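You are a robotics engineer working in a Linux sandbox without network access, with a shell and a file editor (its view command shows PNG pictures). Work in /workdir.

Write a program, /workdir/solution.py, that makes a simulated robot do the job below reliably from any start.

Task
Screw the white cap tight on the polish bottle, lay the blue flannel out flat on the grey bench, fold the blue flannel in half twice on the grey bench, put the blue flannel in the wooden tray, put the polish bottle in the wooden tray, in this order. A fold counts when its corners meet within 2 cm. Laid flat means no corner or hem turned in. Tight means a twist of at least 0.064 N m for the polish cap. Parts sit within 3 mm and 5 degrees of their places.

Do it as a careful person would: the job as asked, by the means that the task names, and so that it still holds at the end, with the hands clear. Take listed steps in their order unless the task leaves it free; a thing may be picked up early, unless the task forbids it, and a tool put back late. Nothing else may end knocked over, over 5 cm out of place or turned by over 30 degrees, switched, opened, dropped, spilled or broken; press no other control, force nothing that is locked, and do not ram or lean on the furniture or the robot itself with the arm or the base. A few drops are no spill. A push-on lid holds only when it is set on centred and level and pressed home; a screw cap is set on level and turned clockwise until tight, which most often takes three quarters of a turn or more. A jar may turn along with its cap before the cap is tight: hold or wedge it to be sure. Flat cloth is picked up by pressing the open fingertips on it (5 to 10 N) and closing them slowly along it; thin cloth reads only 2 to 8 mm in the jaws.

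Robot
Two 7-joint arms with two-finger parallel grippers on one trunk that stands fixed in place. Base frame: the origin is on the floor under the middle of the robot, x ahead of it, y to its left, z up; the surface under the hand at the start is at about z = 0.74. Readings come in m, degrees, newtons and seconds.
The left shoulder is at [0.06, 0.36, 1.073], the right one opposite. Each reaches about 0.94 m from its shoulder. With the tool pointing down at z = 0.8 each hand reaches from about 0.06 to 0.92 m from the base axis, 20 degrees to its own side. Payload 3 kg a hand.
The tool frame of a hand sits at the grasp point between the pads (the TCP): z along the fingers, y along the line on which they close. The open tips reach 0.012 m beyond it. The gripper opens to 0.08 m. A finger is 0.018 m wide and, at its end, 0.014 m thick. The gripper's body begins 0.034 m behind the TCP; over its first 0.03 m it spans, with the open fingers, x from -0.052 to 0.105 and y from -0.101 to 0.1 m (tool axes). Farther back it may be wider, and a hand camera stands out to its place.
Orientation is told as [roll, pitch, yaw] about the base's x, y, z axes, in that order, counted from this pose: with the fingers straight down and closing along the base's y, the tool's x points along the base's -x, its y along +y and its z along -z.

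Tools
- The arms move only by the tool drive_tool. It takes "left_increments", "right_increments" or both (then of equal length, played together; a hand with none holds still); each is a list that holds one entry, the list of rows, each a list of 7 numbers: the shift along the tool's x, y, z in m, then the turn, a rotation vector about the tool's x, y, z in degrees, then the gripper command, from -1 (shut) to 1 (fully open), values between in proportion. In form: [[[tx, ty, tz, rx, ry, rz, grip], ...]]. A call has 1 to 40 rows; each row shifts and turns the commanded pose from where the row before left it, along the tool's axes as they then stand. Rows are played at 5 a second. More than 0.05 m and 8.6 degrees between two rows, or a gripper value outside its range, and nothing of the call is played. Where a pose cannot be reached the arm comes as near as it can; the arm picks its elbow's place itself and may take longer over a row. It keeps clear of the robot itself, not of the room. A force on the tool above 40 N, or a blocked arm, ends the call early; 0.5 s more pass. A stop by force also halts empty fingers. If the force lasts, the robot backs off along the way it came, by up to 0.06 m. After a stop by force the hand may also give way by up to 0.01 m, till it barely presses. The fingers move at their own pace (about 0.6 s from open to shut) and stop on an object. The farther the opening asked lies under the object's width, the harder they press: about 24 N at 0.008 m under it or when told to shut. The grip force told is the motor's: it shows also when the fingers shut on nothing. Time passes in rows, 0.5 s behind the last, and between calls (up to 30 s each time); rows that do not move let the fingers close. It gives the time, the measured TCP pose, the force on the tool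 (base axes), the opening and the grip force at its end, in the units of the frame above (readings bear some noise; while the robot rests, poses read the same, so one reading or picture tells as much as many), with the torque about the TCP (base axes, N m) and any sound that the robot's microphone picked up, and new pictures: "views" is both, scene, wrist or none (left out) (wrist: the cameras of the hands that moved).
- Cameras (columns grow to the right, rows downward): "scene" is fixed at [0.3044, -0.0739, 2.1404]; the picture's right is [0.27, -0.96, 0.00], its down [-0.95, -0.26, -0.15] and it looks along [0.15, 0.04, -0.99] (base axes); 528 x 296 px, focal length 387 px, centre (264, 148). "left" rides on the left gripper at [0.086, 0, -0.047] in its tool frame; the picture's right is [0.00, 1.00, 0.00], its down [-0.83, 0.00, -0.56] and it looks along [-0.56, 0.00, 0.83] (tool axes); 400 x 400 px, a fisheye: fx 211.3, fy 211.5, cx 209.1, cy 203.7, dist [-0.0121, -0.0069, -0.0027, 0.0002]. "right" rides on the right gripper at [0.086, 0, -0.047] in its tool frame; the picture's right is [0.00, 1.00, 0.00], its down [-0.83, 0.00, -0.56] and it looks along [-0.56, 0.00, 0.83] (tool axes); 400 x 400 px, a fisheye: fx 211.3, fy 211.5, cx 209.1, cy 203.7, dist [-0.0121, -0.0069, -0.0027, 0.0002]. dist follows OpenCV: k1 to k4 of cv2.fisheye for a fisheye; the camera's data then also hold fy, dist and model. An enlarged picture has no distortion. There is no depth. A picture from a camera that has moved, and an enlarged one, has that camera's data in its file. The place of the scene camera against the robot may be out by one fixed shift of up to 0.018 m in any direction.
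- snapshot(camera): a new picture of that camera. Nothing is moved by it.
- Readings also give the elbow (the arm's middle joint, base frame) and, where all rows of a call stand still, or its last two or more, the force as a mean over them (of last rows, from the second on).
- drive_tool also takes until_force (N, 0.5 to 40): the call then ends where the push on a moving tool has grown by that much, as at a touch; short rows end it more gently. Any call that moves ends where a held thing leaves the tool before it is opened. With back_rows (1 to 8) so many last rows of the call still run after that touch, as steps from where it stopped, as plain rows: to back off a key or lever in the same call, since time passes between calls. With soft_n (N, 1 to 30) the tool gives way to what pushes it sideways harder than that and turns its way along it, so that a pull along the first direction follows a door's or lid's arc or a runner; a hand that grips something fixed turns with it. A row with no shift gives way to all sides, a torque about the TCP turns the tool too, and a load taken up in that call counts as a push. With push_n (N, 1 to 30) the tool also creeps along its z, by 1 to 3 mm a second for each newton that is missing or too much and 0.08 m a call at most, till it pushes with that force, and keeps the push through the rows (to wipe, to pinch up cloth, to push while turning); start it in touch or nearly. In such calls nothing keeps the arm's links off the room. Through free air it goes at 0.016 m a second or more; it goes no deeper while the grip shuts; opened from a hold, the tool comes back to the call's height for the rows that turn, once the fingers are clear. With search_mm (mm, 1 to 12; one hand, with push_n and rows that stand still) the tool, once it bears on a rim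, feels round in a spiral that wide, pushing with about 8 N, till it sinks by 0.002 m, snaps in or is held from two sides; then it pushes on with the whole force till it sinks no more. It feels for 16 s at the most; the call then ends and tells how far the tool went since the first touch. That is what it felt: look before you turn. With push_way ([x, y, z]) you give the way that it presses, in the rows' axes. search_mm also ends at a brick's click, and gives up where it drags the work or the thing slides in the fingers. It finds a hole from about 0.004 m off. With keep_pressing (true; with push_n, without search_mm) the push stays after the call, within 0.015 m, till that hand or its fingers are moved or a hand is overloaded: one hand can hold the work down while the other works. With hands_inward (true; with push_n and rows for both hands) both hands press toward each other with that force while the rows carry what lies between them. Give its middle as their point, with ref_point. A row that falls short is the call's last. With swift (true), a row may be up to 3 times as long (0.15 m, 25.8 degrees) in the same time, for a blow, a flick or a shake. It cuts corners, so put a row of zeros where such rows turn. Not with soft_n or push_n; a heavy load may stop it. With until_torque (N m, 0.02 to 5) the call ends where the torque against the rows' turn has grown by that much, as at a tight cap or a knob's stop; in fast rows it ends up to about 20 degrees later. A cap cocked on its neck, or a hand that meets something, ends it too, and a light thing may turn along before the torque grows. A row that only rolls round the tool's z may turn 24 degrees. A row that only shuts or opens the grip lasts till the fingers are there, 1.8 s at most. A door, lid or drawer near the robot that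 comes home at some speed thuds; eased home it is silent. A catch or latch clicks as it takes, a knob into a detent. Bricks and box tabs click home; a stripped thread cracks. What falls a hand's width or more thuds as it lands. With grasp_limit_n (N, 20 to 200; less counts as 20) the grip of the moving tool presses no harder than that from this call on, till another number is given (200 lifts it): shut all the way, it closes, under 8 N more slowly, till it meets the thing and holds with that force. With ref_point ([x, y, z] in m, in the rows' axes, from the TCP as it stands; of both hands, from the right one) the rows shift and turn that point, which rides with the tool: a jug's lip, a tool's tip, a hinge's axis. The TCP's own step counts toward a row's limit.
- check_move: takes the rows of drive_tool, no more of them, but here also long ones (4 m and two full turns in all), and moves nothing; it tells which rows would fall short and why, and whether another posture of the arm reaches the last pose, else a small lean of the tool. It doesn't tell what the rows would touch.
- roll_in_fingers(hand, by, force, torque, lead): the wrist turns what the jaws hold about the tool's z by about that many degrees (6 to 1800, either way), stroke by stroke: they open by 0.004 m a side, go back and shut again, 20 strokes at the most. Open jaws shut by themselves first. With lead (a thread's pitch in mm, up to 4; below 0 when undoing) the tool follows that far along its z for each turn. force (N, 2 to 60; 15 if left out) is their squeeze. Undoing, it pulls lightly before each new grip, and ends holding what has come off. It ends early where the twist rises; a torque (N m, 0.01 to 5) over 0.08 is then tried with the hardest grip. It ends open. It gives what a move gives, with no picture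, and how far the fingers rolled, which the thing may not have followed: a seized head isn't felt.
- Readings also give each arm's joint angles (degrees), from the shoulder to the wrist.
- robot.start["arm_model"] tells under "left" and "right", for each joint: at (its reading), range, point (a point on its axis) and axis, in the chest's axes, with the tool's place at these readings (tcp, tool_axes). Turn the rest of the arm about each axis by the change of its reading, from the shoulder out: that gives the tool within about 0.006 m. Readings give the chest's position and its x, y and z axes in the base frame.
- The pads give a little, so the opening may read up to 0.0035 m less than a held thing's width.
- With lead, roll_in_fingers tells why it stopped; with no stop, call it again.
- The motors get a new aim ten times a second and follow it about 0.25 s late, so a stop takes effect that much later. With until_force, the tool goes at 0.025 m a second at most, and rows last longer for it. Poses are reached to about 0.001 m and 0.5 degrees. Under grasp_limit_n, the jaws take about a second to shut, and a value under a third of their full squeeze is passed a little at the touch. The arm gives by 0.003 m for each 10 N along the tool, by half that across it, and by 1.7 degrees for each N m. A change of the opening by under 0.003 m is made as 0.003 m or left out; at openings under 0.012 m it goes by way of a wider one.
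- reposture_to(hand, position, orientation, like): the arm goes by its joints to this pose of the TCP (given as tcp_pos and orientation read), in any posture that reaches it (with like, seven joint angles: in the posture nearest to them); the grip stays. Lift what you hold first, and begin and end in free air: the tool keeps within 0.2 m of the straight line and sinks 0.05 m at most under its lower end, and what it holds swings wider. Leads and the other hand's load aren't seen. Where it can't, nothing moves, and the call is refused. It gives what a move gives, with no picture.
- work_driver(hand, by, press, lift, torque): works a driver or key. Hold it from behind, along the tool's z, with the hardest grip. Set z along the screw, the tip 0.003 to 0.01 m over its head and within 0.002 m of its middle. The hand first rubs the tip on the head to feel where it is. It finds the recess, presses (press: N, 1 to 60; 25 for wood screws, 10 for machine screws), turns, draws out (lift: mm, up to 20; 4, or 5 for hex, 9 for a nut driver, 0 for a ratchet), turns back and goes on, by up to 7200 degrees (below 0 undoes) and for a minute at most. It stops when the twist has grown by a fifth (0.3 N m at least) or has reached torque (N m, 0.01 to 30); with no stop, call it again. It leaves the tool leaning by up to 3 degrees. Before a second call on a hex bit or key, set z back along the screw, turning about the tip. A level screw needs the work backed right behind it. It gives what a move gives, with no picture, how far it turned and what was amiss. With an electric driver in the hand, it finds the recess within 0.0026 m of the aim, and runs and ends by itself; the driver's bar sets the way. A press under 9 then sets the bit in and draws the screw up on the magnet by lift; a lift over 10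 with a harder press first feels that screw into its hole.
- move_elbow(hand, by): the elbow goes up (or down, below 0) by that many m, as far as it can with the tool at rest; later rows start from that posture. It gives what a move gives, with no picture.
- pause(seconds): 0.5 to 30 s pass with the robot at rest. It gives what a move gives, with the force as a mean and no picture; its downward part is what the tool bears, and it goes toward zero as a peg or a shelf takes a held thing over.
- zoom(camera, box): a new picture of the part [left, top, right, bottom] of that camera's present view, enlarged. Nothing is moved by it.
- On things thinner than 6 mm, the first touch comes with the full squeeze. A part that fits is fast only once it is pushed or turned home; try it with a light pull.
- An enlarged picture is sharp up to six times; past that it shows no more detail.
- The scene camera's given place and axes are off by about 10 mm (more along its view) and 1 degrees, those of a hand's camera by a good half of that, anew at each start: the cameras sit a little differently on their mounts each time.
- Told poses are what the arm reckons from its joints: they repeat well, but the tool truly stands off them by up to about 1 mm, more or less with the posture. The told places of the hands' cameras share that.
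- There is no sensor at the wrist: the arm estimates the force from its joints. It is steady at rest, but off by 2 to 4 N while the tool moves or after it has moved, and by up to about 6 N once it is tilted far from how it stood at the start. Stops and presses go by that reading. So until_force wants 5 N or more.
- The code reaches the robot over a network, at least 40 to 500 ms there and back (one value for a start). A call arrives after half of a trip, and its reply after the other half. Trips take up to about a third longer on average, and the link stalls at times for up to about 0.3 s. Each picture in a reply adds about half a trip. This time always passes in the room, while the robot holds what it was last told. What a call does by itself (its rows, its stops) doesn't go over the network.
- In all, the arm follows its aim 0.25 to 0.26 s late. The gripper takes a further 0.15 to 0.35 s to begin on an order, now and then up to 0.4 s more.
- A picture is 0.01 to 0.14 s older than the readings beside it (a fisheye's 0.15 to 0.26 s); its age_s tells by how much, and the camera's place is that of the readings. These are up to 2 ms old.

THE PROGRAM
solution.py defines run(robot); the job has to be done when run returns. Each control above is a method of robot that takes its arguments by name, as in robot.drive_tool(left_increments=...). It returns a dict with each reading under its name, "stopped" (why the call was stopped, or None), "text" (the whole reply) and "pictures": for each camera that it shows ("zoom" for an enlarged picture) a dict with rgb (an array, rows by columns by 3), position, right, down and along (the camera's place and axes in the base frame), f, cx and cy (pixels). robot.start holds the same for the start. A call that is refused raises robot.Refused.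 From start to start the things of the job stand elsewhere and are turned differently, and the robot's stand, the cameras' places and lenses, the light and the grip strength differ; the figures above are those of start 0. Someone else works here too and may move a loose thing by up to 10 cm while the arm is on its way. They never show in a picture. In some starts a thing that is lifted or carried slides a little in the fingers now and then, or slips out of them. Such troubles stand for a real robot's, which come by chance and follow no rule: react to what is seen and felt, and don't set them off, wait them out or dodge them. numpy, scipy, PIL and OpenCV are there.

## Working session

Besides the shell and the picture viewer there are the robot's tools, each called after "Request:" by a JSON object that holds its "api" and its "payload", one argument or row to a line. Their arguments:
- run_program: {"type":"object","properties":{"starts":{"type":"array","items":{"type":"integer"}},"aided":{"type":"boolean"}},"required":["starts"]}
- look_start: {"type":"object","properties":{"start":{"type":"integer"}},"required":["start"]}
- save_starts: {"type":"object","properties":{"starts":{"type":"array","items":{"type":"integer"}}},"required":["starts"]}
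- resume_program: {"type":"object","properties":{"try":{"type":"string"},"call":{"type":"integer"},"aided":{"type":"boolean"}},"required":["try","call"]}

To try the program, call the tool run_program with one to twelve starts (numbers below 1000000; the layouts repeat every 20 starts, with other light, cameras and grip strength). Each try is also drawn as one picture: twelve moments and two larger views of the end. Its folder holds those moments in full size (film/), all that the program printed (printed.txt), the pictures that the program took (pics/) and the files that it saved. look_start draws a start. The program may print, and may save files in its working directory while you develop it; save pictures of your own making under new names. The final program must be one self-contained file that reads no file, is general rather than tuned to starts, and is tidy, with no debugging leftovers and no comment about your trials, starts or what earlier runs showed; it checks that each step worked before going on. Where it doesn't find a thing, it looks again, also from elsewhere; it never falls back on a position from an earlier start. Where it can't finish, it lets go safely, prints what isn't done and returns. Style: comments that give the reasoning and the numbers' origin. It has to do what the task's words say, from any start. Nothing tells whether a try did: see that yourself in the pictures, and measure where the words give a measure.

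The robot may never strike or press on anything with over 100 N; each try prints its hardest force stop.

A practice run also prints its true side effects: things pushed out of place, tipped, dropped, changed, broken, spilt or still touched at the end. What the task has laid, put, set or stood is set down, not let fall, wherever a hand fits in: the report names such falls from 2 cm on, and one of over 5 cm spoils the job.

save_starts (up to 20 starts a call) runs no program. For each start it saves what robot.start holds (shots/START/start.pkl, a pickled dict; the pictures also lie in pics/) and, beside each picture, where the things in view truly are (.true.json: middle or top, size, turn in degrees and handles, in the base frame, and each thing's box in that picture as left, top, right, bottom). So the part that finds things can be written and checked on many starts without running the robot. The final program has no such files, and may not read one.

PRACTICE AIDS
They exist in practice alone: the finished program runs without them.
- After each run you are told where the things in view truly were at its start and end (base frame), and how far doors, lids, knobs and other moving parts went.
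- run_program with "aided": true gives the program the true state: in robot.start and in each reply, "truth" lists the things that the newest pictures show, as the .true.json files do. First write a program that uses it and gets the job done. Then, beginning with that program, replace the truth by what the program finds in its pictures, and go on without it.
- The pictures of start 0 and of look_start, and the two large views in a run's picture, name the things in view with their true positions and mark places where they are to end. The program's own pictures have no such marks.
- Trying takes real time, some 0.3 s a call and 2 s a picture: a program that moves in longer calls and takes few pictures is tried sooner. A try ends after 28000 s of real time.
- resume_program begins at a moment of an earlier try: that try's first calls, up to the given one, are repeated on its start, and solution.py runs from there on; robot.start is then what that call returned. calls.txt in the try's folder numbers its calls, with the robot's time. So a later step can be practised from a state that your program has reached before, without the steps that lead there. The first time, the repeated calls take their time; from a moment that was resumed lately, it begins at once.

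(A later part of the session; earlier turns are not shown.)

```bash
cd /workdir; cat src/a_motion.py; cat src/f_job.py; cat dev/exp.py; cat dev/mk.sh
```

```text
from contextlib import suppress

import cv2
import numpy as np
from scipy.ndimage import gaussian_filter1d
from scipy.optimize import least_squares
from scipy.spatial.transform import Rotation

LEFT, RIGHT = HANDS = ("left", "right")
SIDE = {LEFT: 1, RIGHT: -1}
OTHER = {LEFT: RIGHT, RIGHT: LEFT}
SHOULDER = {h: np.array([0.06, 0.36 * SIDE[h], 1.073]) for h in HANDS}
BENCH = 0.74            # height of the bench top
TIPS = 0.012            # the fingertips reach this far beyond the TCP
CLEAR = 0.88            # TCP height at which the tips pass over all loose things
PARK = {LEFT: (0.36, 0.62), RIGHT: (0.38, -0.68)}       # where a hand is out of the other's way


class Failed(Exception):
    """A step could not be done; the text says which."""


class Blocked(Failed):
    """A move ended early."""


# ---------------------------------------------------------------- geometry

def unit(v):
    return np.asarray(v, float) / np.linalg.norm(v)


def bearing(v):
    return float(np.degrees(np.arctan2(v[1], v[0])))


def heading(angle):
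    return np.array([np.cos(np.radians(angle)), np.sin(np.radians(angle))])


def leftward(v):
    return np.array([-v[1], v[0]])


def wrap(angle):
    return (angle + 180) % 360 - 180


def unwrapped(angle, near):
    return near + wrap(angle - near)


def pose(xy, z, yaw, lean=(0, 0)):
    """A hand's pose: TCP, yaw (not wrapped, so it tells the way the wrist is wound) and
    lean (level direction in which the fingers point, times their angle from straight down)."""
    return np.array([xy[0], xy[1], z, yaw, lean[0], lean[1]], float)


def moved(q, by=(0, 0), up=0.0, z=None, yaw=None, lean=None):
    return pose(q[:2] + by, q[2] + up if z is None else z,
                q[3] if yaw is None else yaw, q[4:] if lean is None else lean)


def tool_axes(q):
    turn = (Rotation.from_rotvec([q[5], -q[4], 0], degrees=True)
            * Rotation.from_euler("z", q[3], degrees=True))
    return turn.as_matrix() @ np.diag([-1.0, 1.0, -1.0])


def outward(hand, xy):
    return unit(np.asarray(xy)[:2] - SHOULDER[hand][:2])


def within_wrist(hand, xy, yaw, margin=12):
    """The nearest yaw that the last joint allows. It turns from -209 to 119 degrees, counted
    from the arm's direction."""
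    middle = bearing(outward(hand, xy)) - 45 * SIDE[hand]
    return min(max(yaw, middle - 164 + margin), middle + 164 - margin)


def yaw_fits(hand, xy, yaw, margin=12):
    return within_wrist(hand, xy, yaw, margin) == yaw


def stretch(hand, q):
    """From the shoulder to the wrist's middle, which by the arm model lies 0.21 m behind
    the TCP and 0.088 m beside the tool's axis."""
    axis = tool_axes(q)[:, 2]
    arm = q[:3] - 0.21 * axis - SHOULDER[hand]
    along = arm @ axis
    return np.hypot(along, np.linalg.norm(arm - along * axis) - 0.088)


def in_reach(hand, q, spare=0.008):
    """The elbow's range lets the wrist be 0.213 to 0.719 m from the shoulder."""
    return 0.213 + 2 * spare <= stretch(hand, q) <= 0.719 - spare


def reaching(hand, q, most=45, way=None):
    """The pose, leaned just so far that the arm reaches it; None if `most` degrees won't do."""
    if way is None:
        way = outward(hand, q) * (1 if stretch(hand, q) > 0.4 else -1)
    for angle in range(most + 1):
        leaned = moved(q, lean=q[4:] + angle * way)
        if in_reach(hand, leaned):
            return leaned
    return None


def kept_over(q, height):
    """The pose, raised so far that the gripper's body and camera stay above this height."""
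    corners = np.array([[x, y, z] for x, side, z in ((-0.052, 0.03, -0.034), (-0.032, 0.1, -0.034),
                                                     (0.032, 0.1, -0.034), (0.11, 0.02, -0.04))
                        for y in (-side, side)])
    return moved(q, z=max(q[2], height - (corners @ tool_axes(q)[2]).min()))


def handier(*places):
    """The hand with the most reach to spare at these places on the bench."""
    return max(HANDS, key=lambda h: min(0.253 - abs(stretch(h, pose(xy, 0.8, 0)) - 0.466) for xy in places))


# ---------------------------------------------------------------- motion

class Arms:
    """Drives the hands through way points: a pose, (pose, opening) or (None, opening).
    A pose that is too far or too near for the arm is leaned into its reach."""

    def __init__(self, robot):
        self.robot = robot
        self.pose, self.width, self.joints = {}, {}, {}
        self.note(robot.start)
        self.opening = {h: 0.0 if robot.start[h + "_grasp_force"] > 3 else min(0.08, self.width[h])
                        for h in HANDS}

    def note(self, reply):
        self.reply = reply
        for hand in HANDS:
            if hand + "_tcp_pos" not in reply:
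                continue
            tcp = np.array(reply[hand + "_tcp_pos"])
            turn = Rotation.from_euler("xyz", reply[hand + "_orientation"], degrees=True)
            fingers = turn.apply([0, 0, -1.0])
            level = max(np.hypot(*fingers[:2]), 1e-9)
            lean = fingers[:2] / level * np.degrees(np.arctan2(level, -fingers[2]))
            upright = Rotation.from_rotvec([lean[1], -lean[0], 0], degrees=True).inv() * turn
            self.joints[hand] = reply[hand + "_joint angles"]
            wound = bearing(outward(hand, tcp)) + SIDE[hand] * self.joints[hand][6]
            yaw = unwrapped(upright.as_rotvec(degrees=True)[2], wound)
            self.pose[hand] = pose(tcp, tcp[2], yaw, lean)
            self.width[hand] = reply[hand + "_width"]
        return reply

    def rows(self, paths, step, turn):
        here = {h: self.pose[h] for h in paths}
        opening = dict(self.opening)
        rows = {h: [] for h in paths}
        for k in range(max(map(len, paths.values()))):
            way = {}
            for hand, path in paths.items():
                point = path[min(k, len(path) - 1)]
                goal, width = point if isinstance(point, tuple) else (point, None)
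                leaned = None if goal is None else reaching(hand, goal)
                way[hand] = np.zeros(6) if goal is None else (goal if leaned is None else leaned) - here[hand]
                opening[hand] = opening[hand] if width is None else width
            count = int(np.ceil(max(1, *(max(np.linalg.norm(w[:3]) / step, np.linalg.norm(w[3:]) / turn)
                                         for w in way.values()))))
            for hand in paths:
                for _ in range(count):
                    axes = tool_axes(here[hand])
                    here[hand] = here[hand] + way[hand] / count
                    spin = Rotation.from_matrix(axes.T @ tool_axes(here[hand])).as_rotvec(degrees=True)
                    shift = axes.T @ way[hand][:3] / count
                    rows[hand].append([float(v) for v in (*shift, *spin, opening[hand] / 0.04 - 1)])
        return rows

    def can(self, paths):
        """Whether the arms reach the whole way without meeting each other or the trunk."""
        rows = self.rows(paths, 0.1, 20)
        reply = self.robot.check_move(**{h + "_increments": [r[:40]] for h, r in rows.items()})
        return "short" not in reply["text"]

    def go(self, paths, step=0.045, turn=7.5, look=False, **options):
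        """True if the way was gone to its end."""
        rows = self.rows(paths, step, turn)
        if look:
            # still rows let the arm settle, as the picture is up to 0.26 s older than the readings
            rows = {h: r + [[0.0] * 6 + r[-1][6:]] * 3 for h, r in rows.items()}
        count = len(next(iter(rows.values())))
        for first in range(0, count, 40):
            part = {h + "_increments": [r[first:first + 40]] for h, r in rows.items()}
            if look and first + 40 >= count:
                part["views"] = "wrist"
            try:
                reply = self.note(self.robot.drive_tool(**part, **options))
            except self.robot.Refused as refusal:
                raise Blocked(f"a move was refused: {refusal}")
            for hand in paths:
                self.opening[hand] = (rows[hand][first:first + 40][-1][6] + 1) * 0.04
            if reply["stopped"] or "out of reach" in reply["text"]:
                return False
        return True

    def must(self, paths, **options):
        if not self.go(paths, **options):
            raise Blocked(self.reply["stopped"] or "a pose was out of reach")

    def unwind(self, hand):
        """The arm can wind joint 1 up against joint 3 till it loses reach; this takes that back."""
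        here, joints = self.pose[hand], self.joints[hand]
        if abs(joints[2]) > 55 and here[2] > CLEAR + 0.04:        # on its way the tool may sink 0.05 m
            turn = Rotation.from_matrix(tool_axes(here) @ np.diag([-1.0, 1.0, -1.0]))
            like = [-SIDE[hand] * bearing(outward(hand, here)), 0, 0, joints[3], 0, 70, joints[6]]
            with suppress(self.robot.Refused):
                self.note(self.robot.reposture_to(hand=hand, position=here[:3].tolist(), like=like,
                                                  orientation=turn.as_euler("xyz", degrees=True).tolist()))

    def part(self):
        """Arms that have come too close to each other may only move apart."""
        away = unit((self.pose[LEFT] - self.pose[RIGHT])[:2])
        for way in (away, np.array([0, 1.0])):
            self.go({h: [moved(self.pose[h], 0.025 * SIDE[h] * way, up=0.01)] for h in HANDS}, step=0.012)

    def park(self, hand):
        for _ in range(4):
            here = self.pose[hand]
            if np.linalg.norm(here[:2] - PARK[hand]) < 0.02:
                return
            yaw = here[3] if yaw_fits(hand, PARK[hand], here[3], 25) else 0
            up = moved(here, (0, 0.02 * SIDE[hand]), z=max(here[2], CLEAR + 0.05))
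            if self.go({hand: [up, pose(PARK[hand], 1.0, yaw)]}, turn=8.4):
                self.unwind(hand)
                return
            self.part()
        raise Blocked("an arm cannot get out of the way")


# ---------------------------------------------------------------- the job

def run(robot):
    arms = Arms(robot)
    eyes = Eyes(arms)
    undone = ["screw the cap on", "lay the flannel flat", "fold the flannel twice",
              "put the flannel in the tray", "put the bottle in the tray"]
    try:
        site = Site(eyes)
        print('cal', {h: _r(1000 * e, 1) for h, e in eyes.error.items()}, eyes.white, 'site', site.front, site.left, _r(site.tray.middle), bearing(site.tray.along))  # DEV
        flannel = Flannel(arms, eyes, site)
        bottle = Bottle(arms, eyes, site, flannel)
        bottle.close()
        undone.pop(0)
        bottle.stand_aside()
        sheet = flannel.spread_and_fold()
        del undone[:2]
        outline = flannel.into_tray(sheet)
        undone.pop(0)
        bottle.into_tray(outline)
        undone.pop(0)
    except Failed as trouble:
        print("FAILED", trouble)
    for hand in HANDS:
        arms.go({hand: [(moved(arms.pose[hand], z=max(arms.pose[hand][2], 0.95)), 0.08)]})
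    if undone:
        print("Not done:", "; ".join(undone))
V.update(limit=38*60)
_run=run
def run(robot):
    try: _run(Spy(robot))
    except SystemExit: print('FAILED time limit')
cd /workdir; cat src/*.py dev/hook.py dev/box.py dev/exp.py > solution.py; python3 -c "import ast;ast.parse(open('solution.py').read())"
python3 dev/names.py solution.py
```

```bash
cd /workdir; sed -n 1,330p src/d_cloth.py
```

```text
# ---------------------------------------------------------------- the flannel

SHORT, LONG = 0.314, 0.392      # the flannel's sides
INSET = 0.029                   # from a corner's tip to the middle of a pinch: both fingertips lie on the cloth
SPAN = 0.034                    # opening for that pinch
SCOOP, SCOOPED = 0.06, 0.055    # opening for sweeping up all four plies, and how much of them it takes
HELD = 0.0015                   # two plies read 0.002 or more, empty jaws 0.001 or less


class Flannel:
    def __init__(self, arms, eyes, site):
        self.arms, self.eyes, self.site = arms, eyes, site
        self.middle, self.radius = np.array([site.front + 0.23, site.left - 0.2]), 0.2
        self.laid_by = []       # where the hands last let go of it after it had hung
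        self.spine = 0.0        # the bearing of the first fold, as seen from the flannel's middle

    def look(self, yaw=None, aside=0.0, hand=RIGHT):
        """The flannel's outline, seen from above."""
        for _ in range(4):
            self.picture = picture = self.eyes.survey(hand, self.middle, self.radius, yaw, aside)
            white = self.eyes.white[hand]
            rough = flannel_outline(Plan([picture], self.middle, 0.4, grain=0.002), white)
            if rough is None:
                raise Failed("the flannel is not to be seen")
            middle, radius = cv2.minEnclosingCircle(rough.astype("f4"))
            whole = open_view(picture, on_bench(middle + (rough - middle) * 1.06)).all()
            self.middle, self.radius = np.array(middle), radius + 0.02
            if whole:
                break
        sharp = self.eyes.enlarged(hand, picture, self.middle, self.radius)
        self.plan = Plan([picture, sharp], self.middle, self.radius + 0.02)
        outline = flannel_outline(self.plan, white)
        keep('look', self.plan.rgb.astype('u1'), self.plan.origin, outline)  # DEV
        return outline

    def close_look(self, hand, xy, z=BENCH + 0.002):
        """The outline round a place in the hand's present picture."""
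        plan = Plan([self.eyes.picture(hand)], xy, 0.1, z)
        outline = flannel_outline(plan, self.eyes.white[hand])
        keep('near', plan.rgb.astype('u1'), plan.origin, outline)  # DEV
        if outline is None:
            raise Failed("the flannel is not where it was")
        return outline

    def corner_near(self, hand, tip, within=0.06):
        near = [c for c in holds_on(self.close_look(hand, tip), tip) if np.linalg.norm(c.tip - tip) < within]
        return min(near, key=lambda c: c.flaw + np.linalg.norm(c.tip - tip) / 0.015, default=None)

    def press(self, hand, q, lowest=BENCH + TIPS - 0.004):
        """Sets the fingertips down on what lies under pose q."""
        arms = self.arms
        by_tray = self.site.tray.outside(q[:2]) < 0.05
        start = max(q[2], lowest + 0.014, (RIM + TIPS + 0.008) * by_tray)
        arms.must({hand: [moved(q, z=start + 0.02), moved(q, z=start)]})
        arms.go({hand: [moved(q, z=lowest)]}, step=0.002, until_force=5)
        if by_tray and arms.pose[hand][2] > RIM + TIPS - 0.002:
            raise Failed("a finger has come down on the tray's rim")

    def stroke(self, hand, by, opening, push):
        """Opens or shuts the jaws slowly while the tips press on the cloth and the hand moves `by`."""
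        here, before = self.arms.pose[hand], self.arms.opening[hand]
        count = max(4, int(abs(opening - before) / 0.004))
        path = [(moved(here, by * k / count), before + (opening - before) * k / count) for k in range(count + 1)]
        return self.arms.go({hand: [None] + path}, push_n=push)

    def pinch(self, hand, corner, yaw):
        """Pinches up the cloth at a corner. The hand moves inward by half the opening as it
        shuts, so that the rest of the cloth stays where it is. True if the jaws hold it."""
        arms = self.arms
        q = pose(corner.tip + INSET * corner.way, 0.76, yaw)
        # the fingers reach 0.033 m from the pinch's middle, and must clear the tray's rim
        q = moved(q, -np.clip(0.038 - self.site.tray.outside(q[:2]), 0, 0.025) * self.site.tray.across)
        arms.must({hand: [(moved(q, z=0.82), SPAN)]})
        self.press(hand, q)
        self.stroke(hand, corner.way * SPAN / 2, 0.0, 7)
        return arms.go({hand: [moved(arms.pose[hand], up=0.025)]}) and arms.width[hand] > HELD

    def way_over(self, hand, corner, twist, wound):
        yaw = within_wrist(hand, corner.tip, unwrapped(bearing(corner.way), wound) + twist, 18)
        above = pose(corner.tip + INSET * corner.way, HOVER, yaw)
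        here = self.arms.pose[hand]
        return [(moved(here, z=max(here[2], HOVER)), SPAN), moved(above, z=max(HOVER, min(here[2], 0.95))), above]

    def take(self, hand, corner, twists, wound):
        """Tries to pinch a corner with each twist in turn, looking closely before each try. A twist
        is the hand's yaw less the bearing of the corner's bisector, which is counted from near
        `wound`. Cloth buckles more readily one way than the other. Returns the twist that took."""
        for twist in twists:
            path = self.way_over(hand, corner, twist, wound)
            if not self.arms.can({hand: path}):
                continue
            self.arms.must({hand: path[:2]})
            self.arms.unwind(hand)
            self.arms.must({hand: path[2:]}, look=True)
            corner = self.corner_near(hand, corner.tip)
            if corner is None:
                return None
            print('take', hand, twist, _r(corner.tip), _r(corner.way), corner.flaw); cloth()  # DEV
            yaw = self.way_over(hand, corner, twist, wound)[-1][3]
            if self.pinch(hand, corner, yaw):
                return yaw - unwrapped(bearing(corner.way), wound)
        return None

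    def unpinch(self, hand, twist):
        """Sets a pinch down and undoes it: the opening fingertips spread the cloth out again."""
        arms = self.arms
        way = heading(arms.pose[hand][3] - twist)
        # coming down inward turns the dangling tip outward, so that it isn't tucked under
        here = moved(arms.pose[hand], way * 0.02, z=BENCH + TIPS + 0.004)
        arms.must({hand: [here]}, step=0.005)
        arms.go({hand: [moved(here, z=BENCH + TIPS - 0.004)]}, step=0.002, until_force=5)
        self.stroke(hand, -way * (SPAN / 2 + 0.026), SPAN, 5)
        arms.must({hand: [moved(arms.pose[hand], up=0.04)]})

    def check_held(self, hands=HANDS):
        if min(self.arms.width[h] for h in hands) < HELD:
            raise Failed("the flannel has slipped from a hand")

    def let_go(self):
        """Lays whatever part of the flannel is still held down along its place, and opens."""
        arms, site = self.arms, self.site
        holding = [h for h in HANDS if arms.opening[h] < 0.002 and arms.width[h] > HELD]
        empty = [h for h in HANDS if h not in holding and arms.pose[h][2] < 0.95]
        if empty:
            arms.go({h: [(moved(arms.pose[h], (0, 0.02 * SIDE[h]), up=0.04), 0.04)] for h in empty})
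        if len(holding) == 1:
            arms.park(OTHER[holding[0]])
        if any(arms.pose[h][2] > 0.87 for h in holding):
            middle = np.mean([arms.pose[h][:2] for h in holding], 0)
            by = np.array([site.front + 0.42, site.left - 0.17]) - middle
            by *= next((k for k in np.linspace(1, 0.1, 10) if all(
                reaching(h, moved(arms.pose[h], k * by, z=0.78, lean=(0, 0)), 20) is not None for h in holding)), 0)
            arms.go({h: [moved(arms.pose[h], 0.25 * by, z=min(arms.pose[h][2], 1.0)),
                         moved(arms.pose[h], by, z=0.79, lean=(0, 0))] for h in holding}, step=0.03)
            self.middle, self.radius = middle + by / 2, 0.3
            self.laid_by = [arms.pose[h][:2] for h in holding]
        if holding:
            arms.go({h: [moved(arms.pose[h], z=min(arms.pose[h][2], 0.785))] for h in holding}, step=0.02)
            arms.go({h: [(None, 0.04)] * 3 + [moved(arms.pose[h], (0, 0.02 * SIDE[h]), z=CLEAR)] for h in holding})

    def push_aside(self):
        """Slides the heap away from the tray, to lay bare what its edge covers."""
        sheet = Sheet(self.look())
        self.slide(sheet, np.array([sheet.middle[0], max(sheet.middle[1] - 0.08, self.site.left - 0.32)]), 0)

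    def choose_pair(self, outline, tried, brought):
        """Two places for the left and the right hand, with a hem between them that has the cloth
        on its near or right side. What hung lowest is a true corner, and the hem that hangs from
        a true corner leads to the next one, so that each round comes nearer to a good pair.
        `brought` is the last pair's places if the left one has just been brought into reach."""
        holds = holds_on(outline, SHOULDER[LEFT][:2])
        if area(outline) > 0.7 * SHORT * LONG and not brought:
            sheet = Sheet(outline)
            return [min(holds, key=lambda c: np.linalg.norm(c.tip - sheet.corners[k])) for k in (0, 3)]

        def cost(pair):
            a, b = pair
            chord, askew = np.linalg.norm(a.tip - b.tip), wrap(bearing(b.tip - a.tip) + 90)
            hem = (a.index - b.index) % len(outline) * 0.001
            far = np.linalg.norm(a.tip - SHOULDER[LEFT][:2])
            if brought:
                place = np.linalg.norm(a.tip - brought[0]) / 0.01 + min(np.linalg.norm(b.tip - brought[1]) / 0.03, 3)
            elif self.laid_by:
                place = a.tip[0] / 0.05 + far / 0.15 + 10 * (a.tip[0] > self.laid_by[0][0] - 0.09)
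            else:
                place = far / 0.06
            failed = sum(np.linalg.norm(c.tip - tip) < 0.02 for c in pair for tip in tried)
            # one free hem runs straight and is as long as a side
            return (1.5 * a.flaw + b.flaw + 8 * (1 - chord / hem) + max(0, 0.26 - hem, hem - 0.41) / 0.05 + place
                    + 2 * failed + max(0, askew - 90, -askew) / 40 + 100 * (not -60 < askew < 160)
                    + 1000 * max(0, 0.14 - chord))

        return min(((a, b) for a in holds for b in holds if a.index != b.index), key=cost)

    def bring_near(self, corner, other):
        """The right hand drags a corner to where the left one reaches it, and no farther to the
        right than the other corner. Returns its new place."""
        arms, site = self.arms, self.site
        twist = self.take(RIGHT, corner, (90, 0, 90), bearing(outward(RIGHT, corner.tip)))
        if twist is None:
            raise Failed("a corner of the flannel cannot be pinched")
        here = arms.pose[RIGHT]
        goal = np.array([site.front + 0.09, site.left - 0.04])
        for xy in np.linspace(here[:2], goal, 20):
            if np.linalg.norm(xy - SHOULDER[LEFT][:2]) < 0.73 and xy[1] > other.tip[1] - 0.05:
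                break
        arms.must({RIGHT: [moved(here, z=0.79), pose(xy, 0.79, here[3])]}, step=0.03)
        self.unpinch(RIGHT, twist)
        return xy - INSET * heading(here[3] - twist)

    def take_pair(self, a, b):
        """The left hand pinches corner a and the right one b. Returns their twists."""
        arms = self.arms
        askew = wrap(bearing(b.tip - a.tip) + 90)
        twist = self.take(RIGHT, b, (0, -90, 0), askew + 135)
        if twist is None:
            raise Failed("a corner of the flannel cannot be pinched")
        # neighbouring corners buckle crosswise to each other
        twists = (-90, 0, -90) if twist > -45 else (0, -90, 0)
        here = arms.pose[RIGHT]
        xy, radius = here[:2], max(np.linalg.norm(here[:2] - a.tip), 0.24)
        # the right hand swings round corner a till its arm leaves room for the left one
        for shift in (0, 0.04, 0.04, 0.05, 0.06, 0.06, 0.06, 0.06, 0.06):
            aside = unit(unit(xy - a.tip) + [0, -1.5])
            xy = xy + shift * aside
            xy = a.tip + unit(xy - a.tip) * min(np.linalg.norm(xy - a.tip), radius + 0.02)
            arms.must({RIGHT: [pose(xy, 0.80, within_wrist(RIGHT, xy, here[3], 40), -30 * aside)]}, step=0.025)
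            path = self.way_over(LEFT, a, twists[0], askew - 135)
            if arms.can({LEFT: path + [moved(path[-1], 0.03 * a.way + 0.015 * aside, z=0.76)]}):
                break
        twists = {RIGHT: twist, LEFT: self.take(LEFT, a, twists, askew - 135)}
        if twists[LEFT] is None:
            arms.park(LEFT)
            arms.must({RIGHT: [moved(here, z=0.79)]}, step=0.025)
            self.unpinch(RIGHT, twist)
            raise Failed("a corner of the flannel cannot be pinched")
        return twists

    def off_the_shoulder(self):
        """How far to the left the flannel must hang so that, close to the trunk, the left hand passes the right shoulder."""
        return max(0, -0.17 - self.site.left) if self.site.front < 0.3 else 0

    def hang_and_lay(self, twists):
        """Hangs the flannel out taut before the bench, and draws it on over the front edge, which
        combs it flat."""
        arms, site = self.arms, self.site
        # Up and round until the hands stand side by side, leaning apart so that the arms keep clear.
        start = dict(arms.pose)
        middle, gap = (start[LEFT] + start[RIGHT])[:2] / 2, (start[LEFT] - start[RIGHT])[:2]
        yaw = {h: -135 * SIDE[h] + twists[h] for h in HANDS}
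        aside = self.off_the_shoulder()
        hang = np.array([max(site.front - 0.02, 0.25), site.left - SHORT / 2 + aside])
        paths = {h: [] for h in HANDS}
        for share, z, lean in [(0, 0.82, 15), (0.15, 0.95, 22), (0.55, 1.08, 22), (1, 1.13, 10)]:
            across = heading(bearing(gap) + min(1, 1.6 * share) * wrap(90 - bearing(gap)))
            apart = np.linalg.norm(gap) + share * max(0, 0.23 - np.linalg.norm(gap))
            for h in HANDS:
                paths[h].append(pose(middle + share * (hang - middle) + SIDE[h] * across * apart / 2, z,
                                     start[h][3] + share * (yaw[h] - start[h][3]),
                                     -SIDE[h] * unit(across + [0, 1.5]) * (lean if share or h == LEFT else 28)))
        arms.must(paths, step=0.035)
        arms.go({RIGHT: [moved(arms.pose[RIGHT], (0, arms.pose[LEFT][1] - 0.345 - arms.pose[RIGHT][1]))]},
                step=0.004, until_force=6)
        self.check_held()
        apart = arms.pose[LEFT][1] - arms.pose[RIGHT][1] - 0.004
        depth = LONG if apart < 0.295 else SHORT
        print('apart', apart, arms.width)  # DEV
        y = {LEFT: site.left - 0.035, RIGHT: site.left - 0.035 - apart}
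        end = site.front + 0.02 + depth - 0.035
        while reaching(LEFT, pose((end + 0.015, y[LEFT]), 0.755, 0), 17) is None:
            end -= 0.005
        x = hang[0]
        way = [(x, aside, BENCH + depth - 0.03), (x, aside, BENCH + depth - 0.14), (x + 0.08, 0, BENCH + depth - 0.21),
               (end - 0.04, 0, 0.788), (end, 0, 0.777)]
        # close to the trunk the fingers point back, or the elbows would have to fold too far
        paths = {h: [pose((x, y[h] + by), z, yaw[h], (-np.clip((0.35 - x) * 220, 0, 22), 0)) for x, by, z in way]
                 for h in HANDS}
        lean = reaching(LEFT, pose((end + 0.015, y[LEFT]), 0.755, 0), 17)[4:]
        paths[LEFT][-2:] = [moved(q, lean=lean) for q in paths[LEFT][-2:]]
        arms.must(paths, step=0.03)
        self.middle, self.radius = np.array([end - depth / 2 + 0.03, (y[LEFT] + y[RIGHT]) / 2]), 0.27
        self.laid_by = [arms.pose[h][:2] for h in HANDS]
        for hand in HANDS:
            self.unpinch(hand, twists[hand])

    def drag(self, start, by, opening=0.0, push=5):
        """Drags the cloth under the right hand's fingertips. Open, they stand apart across the way."""
        arms = self.arms
        yaw = bearing(outward(RIGHT, start)) if opening == 0 else wrap(2 * bearing(by)) / 2
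        leans = [reaching(RIGHT, pose(xy, BENCH + TIPS, yaw), 35, heading(yaw) if opening else None) for xy in (start, start + by)]
        if any(lean is None for lean in leans):
            raise Failed("a part of the flannel is out of reach")
        q = pose(start, 0.768, yaw, max((r[4:] for r in leans), key=np.linalg.norm))
        arms.must({RIGHT: [(moved(arms.pose[RIGHT], z=max(arms.pose[RIGHT][2], CLEAR)), opening), moved(q, z=CLEAR)]}, turn=8.4)
        self.press(RIGHT, q)
        arms.go({RIGHT: [None, moved(arms.pose[RIGHT], by)]}, step=0.008 if opening else 0.005, push_n=push)
        arms.must({RIGHT: [moved(arms.pose[RIGHT], z=HOVER)]})

    def draw_off_tray(self, outline, corner):
        """Drags the cloth next to a corner to the right, till a pinch there would clear the tray's rim."""
        tray = self.site.tray
        inner = outline + 0.012 * leftward((np.roll(outline, -5, 0) - np.roll(outline, 5, 0)).T / 0.01).T
        inner = inner[tray.outside(inner) > 0.025]
        if len(inner) == 0:
            raise Failed("the flannel lies in the tray too soon")
        over = tray.local(corner.tip + INSET * corner.way)[1] + TRAY[1] / 2
        self.drag(inner[np.linalg.norm(inner - corner.tip, axis=1).argmin()], -min(over + 0.07, 0.15) * tray.across)

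    def draw_out(self, sheet):
        """Pulls out a wrinkle by the corner that lies farthest short of its place."""
        sides = np.roll(sheet.corners, -1, 0) - sheet.corners
        missing = np.maximum([SHORT, LONG, SHORT, LONG] - np.linalg.norm(sides, axis=1), 0)
        stretched = sides * (missing / np.linalg.norm(sides, axis=1))[:, None]
        out = np.array([unit(corner - sheet.middle) for corner in sheet.corners])
        pulls = np.roll(stretched, 1, 0) - stretched + sheet.gaps[:, None] * out
        k = np.argmax(np.linalg.norm(pulls, axis=1) * [0.5, 0.5, 1, 1])
        start = sheet.corners[k] - (0.016 + sheet.gaps[k]) * out[k]
        self.drag(start, 1.2 * pulls[k])

    def draw_on(self, outline, by):
        """Slides the flannel farther onto the bench by its far hem, with the fingers clear of the tray."""
        far = outline[outline[:, 0] > outline[:, 0].max() - 0.04]
        y = min(far[:, 1].mean(), self.site.left - 0.06)
        start = edge_along(outline, np.array([self.site.front + 0.02, y]), np.array([1.0, 0])) - [0.022, 0]
        self.drag(start, np.array([by, 0]), 0.08 * (np.ptp(far[:, 1]) > 0.15), 7)
        self.laid_by = [xy + [by, 0] for xy in self.laid_by]

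    def spread(self, tries=18):
        """Lays the flannel flat with its long sides pointing away. Returns it as a Sheet."""
        front = self.site.front
        mended, tried, brought, drawn = 0, [], None, False
        for _ in range(tries):
            outline = self.look()
            cloth('look')  # DEV
            sheet = Sheet(outline)
            print('# sheet', _r([sheet.length, sheet.width, sheet.dent]), _r(sheet.gaps), _r(sheet.points, 0), _r(sheet.corners))  # DEV
            # a corner that has only slid inward keeps its point; one that is turned in is cut off straight
            tucked = np.any((sheet.gaps > 0.011) & (sheet.points > 148)) or sheet.gaps.max() > 0.03
            slack = np.array([LONG - sheet.length, SHORT - sheet.width])
            whole = not tucked and -0.012 < slack.min() and slack.max() < 0.035 and sheet.dent < 0.015
            overhangs = self.laid_by and not drawn and outline[:, 0].min() < front + 0.012
            short_of = front + 0.015 + LONG - sheet.corners[2:, 0].min() if abs(slack[1]) < 0.02 else 0.06
            try:
                if overhangs and short_of > 0.008:
                    drawn = True
                    self.draw_on(outline, min(short_of + 0.005, 0.22))
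                elif whole and slack.max() < 0.01 and sheet.dent < 0.01 and sheet.gaps.max() < (0.018 if mended else 0.014):
                    return sheet
```

```bash
cd /workdir; sed -n 330,660p src/d_cloth.py
```

```text
                    return sheet
                elif whole and mended < 2:
                    mended += 1
                    self.draw_out(sheet)
                else:
                    a, b = self.choose_pair(outline, tried, brought)
                    keep('pair', a.tip, b.tip)  # DEV
                    handy = in_reach(LEFT, pose(a.tip + (INSET + SPAN / 2) * a.way, 0.752, 0))
                    crowded = [c for c in (a, b) if self.site.tray.outside(c.tip + INSET * c.way) < 0.022]
                    tried += [a.tip, b.tip]
                    if crowded:
                        self.draw_off_tray(outline, crowded[0])
                        tried = tried[:-2]
                    elif handy and (brought or a.tip[1] > b.tip[1] - 0.1):
                        mended, brought, drawn = 0, None, False
                        self.hang_and_lay(self.take_pair(a, b))
                        tried = []
                    else:
                        brought = self.bring_near(a, b), b.tip
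                        tried = tried[:-2]
            except Failed as trouble:
                print('# trouble', trouble)  # DEV
                brought = None
                self.let_go()
                self.site.look_at_tray()
        raise Failed("the flannel is not laid flat")

    # ------------------------------------------------------------ folding

    def measure(self, sheet):
        """Two more looks, one from beside the last and one turned round, tell how the camera
        is tilted and turned on its mount, and so the corners' places to about a millimetre."""
        yaw = self.arms.pose[RIGHT][3]
        views = [(self.picture, sheet.corners)]
        to_body = np.sign(heading(yaw + 90) @ (SHOULDER[RIGHT][:2] + [0.45, 0] - sheet.middle))
        turned = yaw + 180 * np.sign(bearing(outward(RIGHT, sheet.middle)) + 45 - yaw)
        for yaw, aside in ((yaw, 0.17 * to_body), (turned, 0)):
            corners = Sheet(self.look(yaw, aside)).corners
            views.append((self.picture, corners))
        error, corners, misfit = fit_mount(self.eyes.pads[RIGHT], views)
        C = cloth('flat')[:, :2]; C = C[np.argsort([(bearing(p - C.mean(0)) - 90) % 360 for p in C])]  # DEV
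        keep('views', self.eyes.pads[RIGHT], views)  # DEV
        print('# mount', _r(1000 * error, 1), round(misfit, 1), _r(1000 * (corners - C), 0))  # DEV
        self.eyes.error[RIGHT] = error
        sheet.place(corners)

    def carry(self, stages, step):
        """Takes both hands through the stages, and checks that they still hold the flannel."""
        paths = {h: [reaching(h, stage[h]) for stage in stages] for h in HANDS}
        if any(q is None for path in paths.values() for q in path):
            raise Failed("the fold is out of reach")
        self.arms.must({h: [kept_over(q, 0.004 + (RIM if h == LEFT else BENCH)) for q in path]
                        for h, path in paths.items()}, step=step, turn=6, look=True)
        cloth('carry')  # DEV
        self.check_held()

    def gather(self, grasp, span):
        """Sets the hands' fingertips down, and shuts them slowly while they press on the cloth."""
        arms = self.arms
        arms.must({h: [(moved(grasp[h], up=0.04), span), moved(grasp[h], up=0.013)] for h in grasp})
        for hand in grasp:
            arms.go({hand: [moved(grasp[hand], up=-0.004)]}, step=0.002, until_force=5)
        self.shut(grasp, 7)
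        cloth('swept')  # DEV

    def shut(self, hands, push):
        """Cloth that gives way between the tips can end such a call early, so it is taken up again."""
        arms = self.arms
        for _ in range(3):
            shares = np.linspace(1, 0, 2 + int(max(arms.width[h] for h in hands) / 0.005))
            if arms.go({h: [None] + [(None, k * arms.width[h]) for k in shares] + [None] * 2 for h in hands}, push_n=push):
                break

    def fold_once(self, sheet):
        """Pinches up the middle line at both hems, lifts it till the halves hang together, and
        draws them onto the bench over its front edge, which combs both plies taut."""
        arms, site = self.arms, self.site
        near_left, near_right, far_right, far_left = sheet.corners
        ends = {LEFT: near_left + unit(far_left - near_left) * LONG / 2,
                RIGHT: near_right + unit(far_right - near_right) * LONG / 2}
        left = unit(ends[LEFT] - ends[RIGHT])

        def grasp_at(hand, xy):
            q = pose(xy - SIDE[hand] * left * 0.016, BENCH + TIPS, bearing(left) - 180 * (hand == LEFT))
            # up to 11 degrees of lean keep the left camera over the tray's rim
            return reaching(hand, q, 11, -left) if hand == LEFT else q

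        nearer = next((d for d in np.arange(0, 0.11, 0.01) if grasp_at(LEFT, ends[LEFT] - d * sheet.ahead) is not None), 0)
        if nearer:
            start = (near_left + near_right) / 2 + (nearer + 0.025) * sheet.ahead
            self.drag(start, -(nearer + 0.01) * sheet.ahead, 0.08)
            shifts = Sheet(self.look()).corners[:1:-1] - [far_left, far_right]
            print('# nearer', nearer, _r(shifts)); cloth('nearer')  # DEV
            ends = {h: ends[h] + shift for h, shift in zip(HANDS, shifts)}
            left = unit(ends[LEFT] - ends[RIGHT])
        grasp = {h: grasp_at(h, ends[h]) for h in HANDS}
        if grasp[LEFT] is None:
            raise Failed("the flannel lies out of the left hand's reach")
        arms.must({h: [(moved(grasp[h], z=0.95), 0.052)] for h in HANDS}, turn=8.4)
        for hand in HANDS:
            arms.unwind(hand)
        self.gather(grasp, 0.052)
        start = dict(arms.pose)
        apart = np.linalg.norm((start[LEFT] - start[RIGHT])[:2])
        y = {LEFT: site.left - 0.03, RIGHT: site.left - 0.03 - apart}
        top, hang, end = BENCH + LONG / 2 + 0.03, max(site.front - 0.025, 0.24), site.front + LONG / 2 + 0.01
        self.carry([{h: moved(start[h], z=0.775) for h in HANDS}], 0.025)
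        aside = self.off_the_shoulder()
        way = [(start[LEFT][0], 0, top), ((start[LEFT][0] + hang) / 2, aside, top), (hang, aside, top), (hang, 0, 0.82),
               (site.front + 0.02, 0, 0.78), (site.front + 0.08, 0, 0.765), (end, 0, 0.765)]
        self.carry([{h: moved(start[h], z=top) for h in HANDS}]
                   + [{h: pose((x, y[h] + by), z, -90 * SIDE[h]) for h in HANDS} for x, by, z in way], 0.02)
        arms.must({h: [(None, 0.03)] * 3 + [moved(arms.pose[h], z=CLEAR)] for h in HANDS})
        self.middle, self.radius = np.array([end - LONG / 4, y[LEFT] - apart / 2]), 0.21

    def slide(self, sheet, middle, turn):
        """Slides and turns the folded flannel under the open fingertips: the plies grip each
        other better than the bench, so they move as one."""
        arms, site = self.arms, self.site
        # the fingertips stand apart along the longer side, with the wrist in the middle of its range
        easiest = bearing(outward(RIGHT, sheet.middle)) + 45 - turn / 2
        yaw = easiest + wrap(2 * (bearing(sheet.ahead) + 90 * (sheet.length > sheet.width) - easiest)) / 2
        if not (yaw_fits(RIGHT, sheet.middle, yaw) and yaw_fits(RIGHT, middle, yaw + turn)):
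            yaw = easiest
        q = pose(sheet.middle, 0.77, yaw)
        arms.park(LEFT)
        arms.must({RIGHT: [(moved(arms.pose[RIGHT], z=max(arms.pose[RIGHT][2], CLEAR)), 0.08), moved(q, z=CLEAR)]}, turn=8.4)
        self.press(RIGHT, q)
        here = arms.pose[RIGHT]
        # it turns where its corners stay clear of the tray and on the bench
        radius = np.hypot(sheet.length, sheet.width) / 2
        free = np.array([max(here[0], site.front + radius), min(here[1], site.left - radius)])
        path = [pose(free, here[2], yaw), pose(free, here[2], yaw + turn)] if abs(turn) > 20 else []
        arms.go({RIGHT: [None] + path + [pose(middle, here[2], yaw + turn)]}, step=0.01, turn=5, push_n=4)
        self.middle, self.spine = arms.pose[RIGHT][:2], self.spine + arms.pose[RIGHT][3] - here[3]
        arms.must({RIGHT: [moved(arms.pose[RIGHT], z=CLEAR)]})

    def square_corner(self, hand, guess, a, b):
        """Where two edges meet in the hand's picture; a and b point inward along them."""
        outline = self.close_look(hand, guess, BENCH + 0.003)
        near = outline[np.linalg.norm(outline - guess, axis=1) < 0.09]
        if len(near) == 0:
            raise Failed("a corner of the flannel is not to be seen")
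        inside = near[(near @ (a + b)).argmin()] + 0.03 * (a + b)
        return edge_along(outline, inside, -a) + edge_along(outline, inside, -b) - inside

    def fold_again(self, sheet):
        """Sweeps up one end of both plies and lays it on the other. The first fold leaves the plies
        a few millimetres askew, to the side that the twill tells, and the outer ply of this fold loses
        about 0.014 m on its way round. So the end at which the lower ply stands out is the one to take."""
        arms, ahead = self.arms, sheet.ahead
        weave = Plan([self.eyes.enlarged(RIGHT, self.picture, sheet.middle, 0.07)], sheet.middle, 0.07)
        usual, mirrored = (twill(weave, unit(ahead + side * sheet.left)) for side in (1, -1))
        print('# twill', usual, mirrored)  # DEV
        side = -1 if mirrored > usual + 0.0012 else 1       # the ribs give about 0.004, grain up to 0.0008
        way, (target, corner) = side * sheet.left, sheet.corners[:2][::side]
        span, yaw = 0.044, bearing(ahead)
        held = span - 0.005
        q = pose(corner + (held - span / 2) * way + 0.08 * ahead, 0.87, yaw, 3 * way)
        arms.must({RIGHT: [(moved(arms.pose[RIGHT], z=CLEAR), span), q]}, look=True)
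        outline = self.close_look(RIGHT, q[:2] - 0.04 * ahead, BENCH + 0.003)
        inside = q[:2] + 0.02 * way
        edge = edge_along(outline, inside - 0.02 * ahead, -way) + 0.02 * ahead
        inset = (inside - edge_along(outline, inside, -ahead)) @ ahead
        self.gather({RIGHT: moved(q, edge + (held - span / 2) * way - q[:2], z=BENCH + TIPS)}, span)
        radius, lifted = SHORT / 2 - held, arms.pose[RIGHT][:2]

        def carry(base, sense, angles):
            arms.must({RIGHT: [pose(base + sense * radius * (1 - np.cos(a)) * way,
                                    max(0.775, BENCH + TIPS + 0.9 * radius * np.sin(a)), yaw)
                               for a in np.radians(angles)]}, step=0.018, look=True)
            cloth('carry')  # DEV
            self.check_held([RIGHT])

        carry(lifted, 1, [0, 30, 60, 90])
        target = target - span / 2 * way        # the sweep has drawn the flannel along
        for angles in ([70, 45], [25, 0]):
            target = self.square_corner(RIGHT, target, -way, ahead)
            carry(target + (inset - 0.001) * ahead - (held + 0.004) * way, -1, angles)
        arms.must({RIGHT: [(None, 0.08)] * 4})
        cloth('opened')  # DEV
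        self.middle, self.radius, self.spine = target - SHORT / 4 * way + LONG / 4 * ahead, 0.15, yaw
        # The corner on the first fold is stiff and stays curled up: it is brushed over.
        start = pose(target + 0.178 * ahead - 0.11 * way, 0.768, yaw)
        arms.must({RIGHT: [moved(arms.pose[RIGHT], z=0.82), moved(start, z=0.82), (None, 0.0), start]})
        arms.must({RIGHT: [moved(start, 0.12 * way)]}, step=0.012)
        cloth('wiped')  # DEV
        self.uncurl(target, -way, ahead)

    def uncurl(self, corner, along_hem, along_side):
        """The sweep leaves the upper corners curled up. Half a pinch on them, made and undone,
        bends them the other way."""
        arms = self.arms
        yaw = bearing(outward(RIGHT, corner)) + 45
        yaw += wrap(2 * (bearing(along_side) - yaw)) / 2
        q = pose(corner + 0.028 * along_hem + 0.014 * along_side, HOVER, yaw)
        arms.must({RIGHT: [(moved(arms.pose[RIGHT], z=HOVER), 0.03), q]}, look=True, turn=8.4)
        q = moved(q, self.square_corner(RIGHT, corner, along_hem, along_side) - corner, z=0.775)
        # close to the shoulder the hand leans across the jaws' line, so that both fingertips bear
        leaned = reaching(RIGHT, moved(q, z=BENCH + TIPS), 22, -along_side)
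        self.press(RIGHT, q if leaned is None else moved(q, lean=leaned[4:]))
        for opening in (0.016, 0.034):
            self.stroke(RIGHT, np.zeros(2), opening, 5)
        arms.must({RIGHT: [moved(arms.pose[RIGHT], z=HOVER)]})
        cloth('bent')  # DEV

    def measures(self, sheet, *sides):
        """Whether the sheet is a clean rectangle with these sides."""
        off = np.sort([sheet.length, sheet.width]) - np.sort(sides)
        return np.all((-0.016 < off) & (off < 0.014)) and sheet.gaps.max() < 0.02 and sheet.dent < 0.015

    def attempt(self, step, sheet, before, after):
        """Does a step, and again while it has left the flannel as it was. Returns the new Sheet."""
        for _ in range(3):
            done = True
            try:
                step(sheet)
            except Failed as trouble:
                print('# trouble', trouble)  # DEV
                done = False
                self.let_go()
            sheet = Sheet(self.look())
            cloth(step.__name__)  # DEV
            print('# sheet', _r([sheet.length, sheet.width, sheet.dent]), _r(sheet.gaps), _r(sheet.corners))  # DEV
            if done and self.measures(sheet, *after):
                return sheet
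            if not self.measures(sheet, *before):
                break
        raise Failed("a fold of the flannel has not come out even")

    def fold(self, sheet):
        """Folds the flat flannel twice. Returns it as a Sheet."""
        self.measure(sheet)
        flat, once, twice = (LONG, SHORT), (LONG / 2, SHORT), (LONG / 2, SHORT / 2)
        sheet = self.attempt(self.fold_once, sheet, flat, once)
        return self.attempt(self.fold_again, sheet, once, twice)

    def spread_and_fold(self):
        """A fold that comes out uneven is undone by laying the flannel out anew."""
        for _ in range(3):
            sheet = self.spread()
            try:
                return self.fold(sheet)
            except Failed as trouble:
                print('# trouble', trouble)  # DEV
                self.let_go()
        raise Failed("the flannel's folds do not come out even")

    # ------------------------------------------------------------ into the tray

    def scoop(self, hand, edge, out, yaw):
        """Sweeps up the edge of all four plies; `out` points away from the flannel. The outer finger
        runs along the bench, while the inner one stands still and pins the plies, so that none shifts."""
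        arms = self.arms

        def at(opening, z):
            # the inner fingertip stands higher than the outer one by the pressed plies' thickness
            rise = 0.002 + 0.0008 * opening / SCOOP
            tilt = min(5, np.degrees(np.arcsin(rise / (opening + 0.014))))
            return pose(edge + (opening / 2 - SCOOPED) * out, z, yaw, -tilt * out)

        def sweep(last, push):
            openings = np.linspace(arms.width[hand], last, 2 + int(abs(arms.width[hand] - last) / 0.004))
            return arms.go({hand: [None] * 2 + [(at(w, arms.pose[hand][2]), w) for w in openings] + [None] * 2}, push_n=push)

        arms.must({hand: [(moved(arms.pose[hand], z=max(arms.pose[hand][2], 0.93)), SCOOP), at(SCOOP, 0.93), at(SCOOP, 0.82)]},
                  turn=8.4, look=True)
        edge = edge_along(self.close_look(hand, edge, BENCH + 0.005), edge - 0.04 * out, out)
        self.press(hand, at(SCOOP, 0.77))
        any(sweep(0, 15) for _ in range(3))
        arms.must({hand: [moved(arms.pose[hand], up=0.02, lean=(0, 0))]})
        cloth('scoop')  # DEV
        if arms.width[hand] < 0.004:        # four plies read over 0.005, one reads 0.002
            self.press(hand, at(0, 0.77))
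            sweep(SCOOP, 5)
            raise Failed("not all plies are in the jaws")

    def draw_in(self, sheet, along):
        """Scoops up the side of the first fold, which faces the tray, and draws the flannel over the rim by it."""
        arms, tray = self.arms, self.site.tray
        edge = edge_along(sheet.outline, sheet.middle, sheet.left)
        # 0.006 m past the middle, so that the trailing corners do not stay on the rim
        end = pose(tray.at(along, LONG / 4 + 0.006 - SCOOPED), 0.776, bearing(tray.along))
        hand = RIGHT if in_reach(RIGHT, pose(edge, BENCH + TIPS, 0)) and reaching(RIGHT, end, 15) is not None else LEFT
        arms.park(OTHER[hand])
        self.scoop(hand, edge, sheet.left, bearing(sheet.ahead))
        # Lower, the rim would hold the bottom ply back; higher, the plies would hang free and fan out.
        arc = [moved(end, -short * tray.across, z=z) for short, z in ((0.17, 0.865), (0.10, 0.86), (0.04, 0.83), (0.01, 0.80))]
        arms.must({hand: [moved(arms.pose[hand], 0.01 * sheet.left, z=0.82), *arc, end, None]}, step=0.012)
        self.middle = tray.at(along, 0)
        self.check_held([hand])
        cloth('down')  # DEV
        arms.must({hand: [(None, 0.02)] * 3 + [moved(end, z=CLEAR)]}, step=0.015)

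    def into_tray(self, sheet):
        """Lays the folded flannel across the tray's near end. Returns its outline there."""
        site = self.site
        site.look_at_tray()
        along = SHORT / 4 + 0.025 - TRAY[0] / 2
        for _ in range(4):
            tray = site.tray
            try:
                if tray.outside(sheet.outline).min() > -0.015:
                    beside = tray.at(along, -TRAY[1] / 2 - 0.05 - LONG / 4)
                    self.spine += wrap(4 * (bearing(sheet.ahead) - self.spine)) / 4
                    turn = wrap(bearing(tray.across) - self.spine)
                    if abs(turn) > 5 or np.linalg.norm(sheet.middle - beside) > 0.015:
                        self.slide(sheet, beside, turn)
                        sheet = Sheet(self.look())
                cloth('slid')  # DEV
                self.draw_in(sheet, along)
            except Failed as trouble:
                print('# trouble', trouble)  # DEV
                self.let_go()
            site.look_at_tray()
            sheet = Sheet(self.look(hand=handier(self.middle)))
            cloth('tray')  # DEV
            print('# outside', site.tray.outside(sheet.outline).max(), _r([sheet.length, sheet.width, sheet.dent]), _r(sheet.gaps))  # DEV
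            if site.tray.outside(sheet.outline).max() < 0:
                return sheet.outline
        raise Failed("the flannel does not lie in the tray")
```

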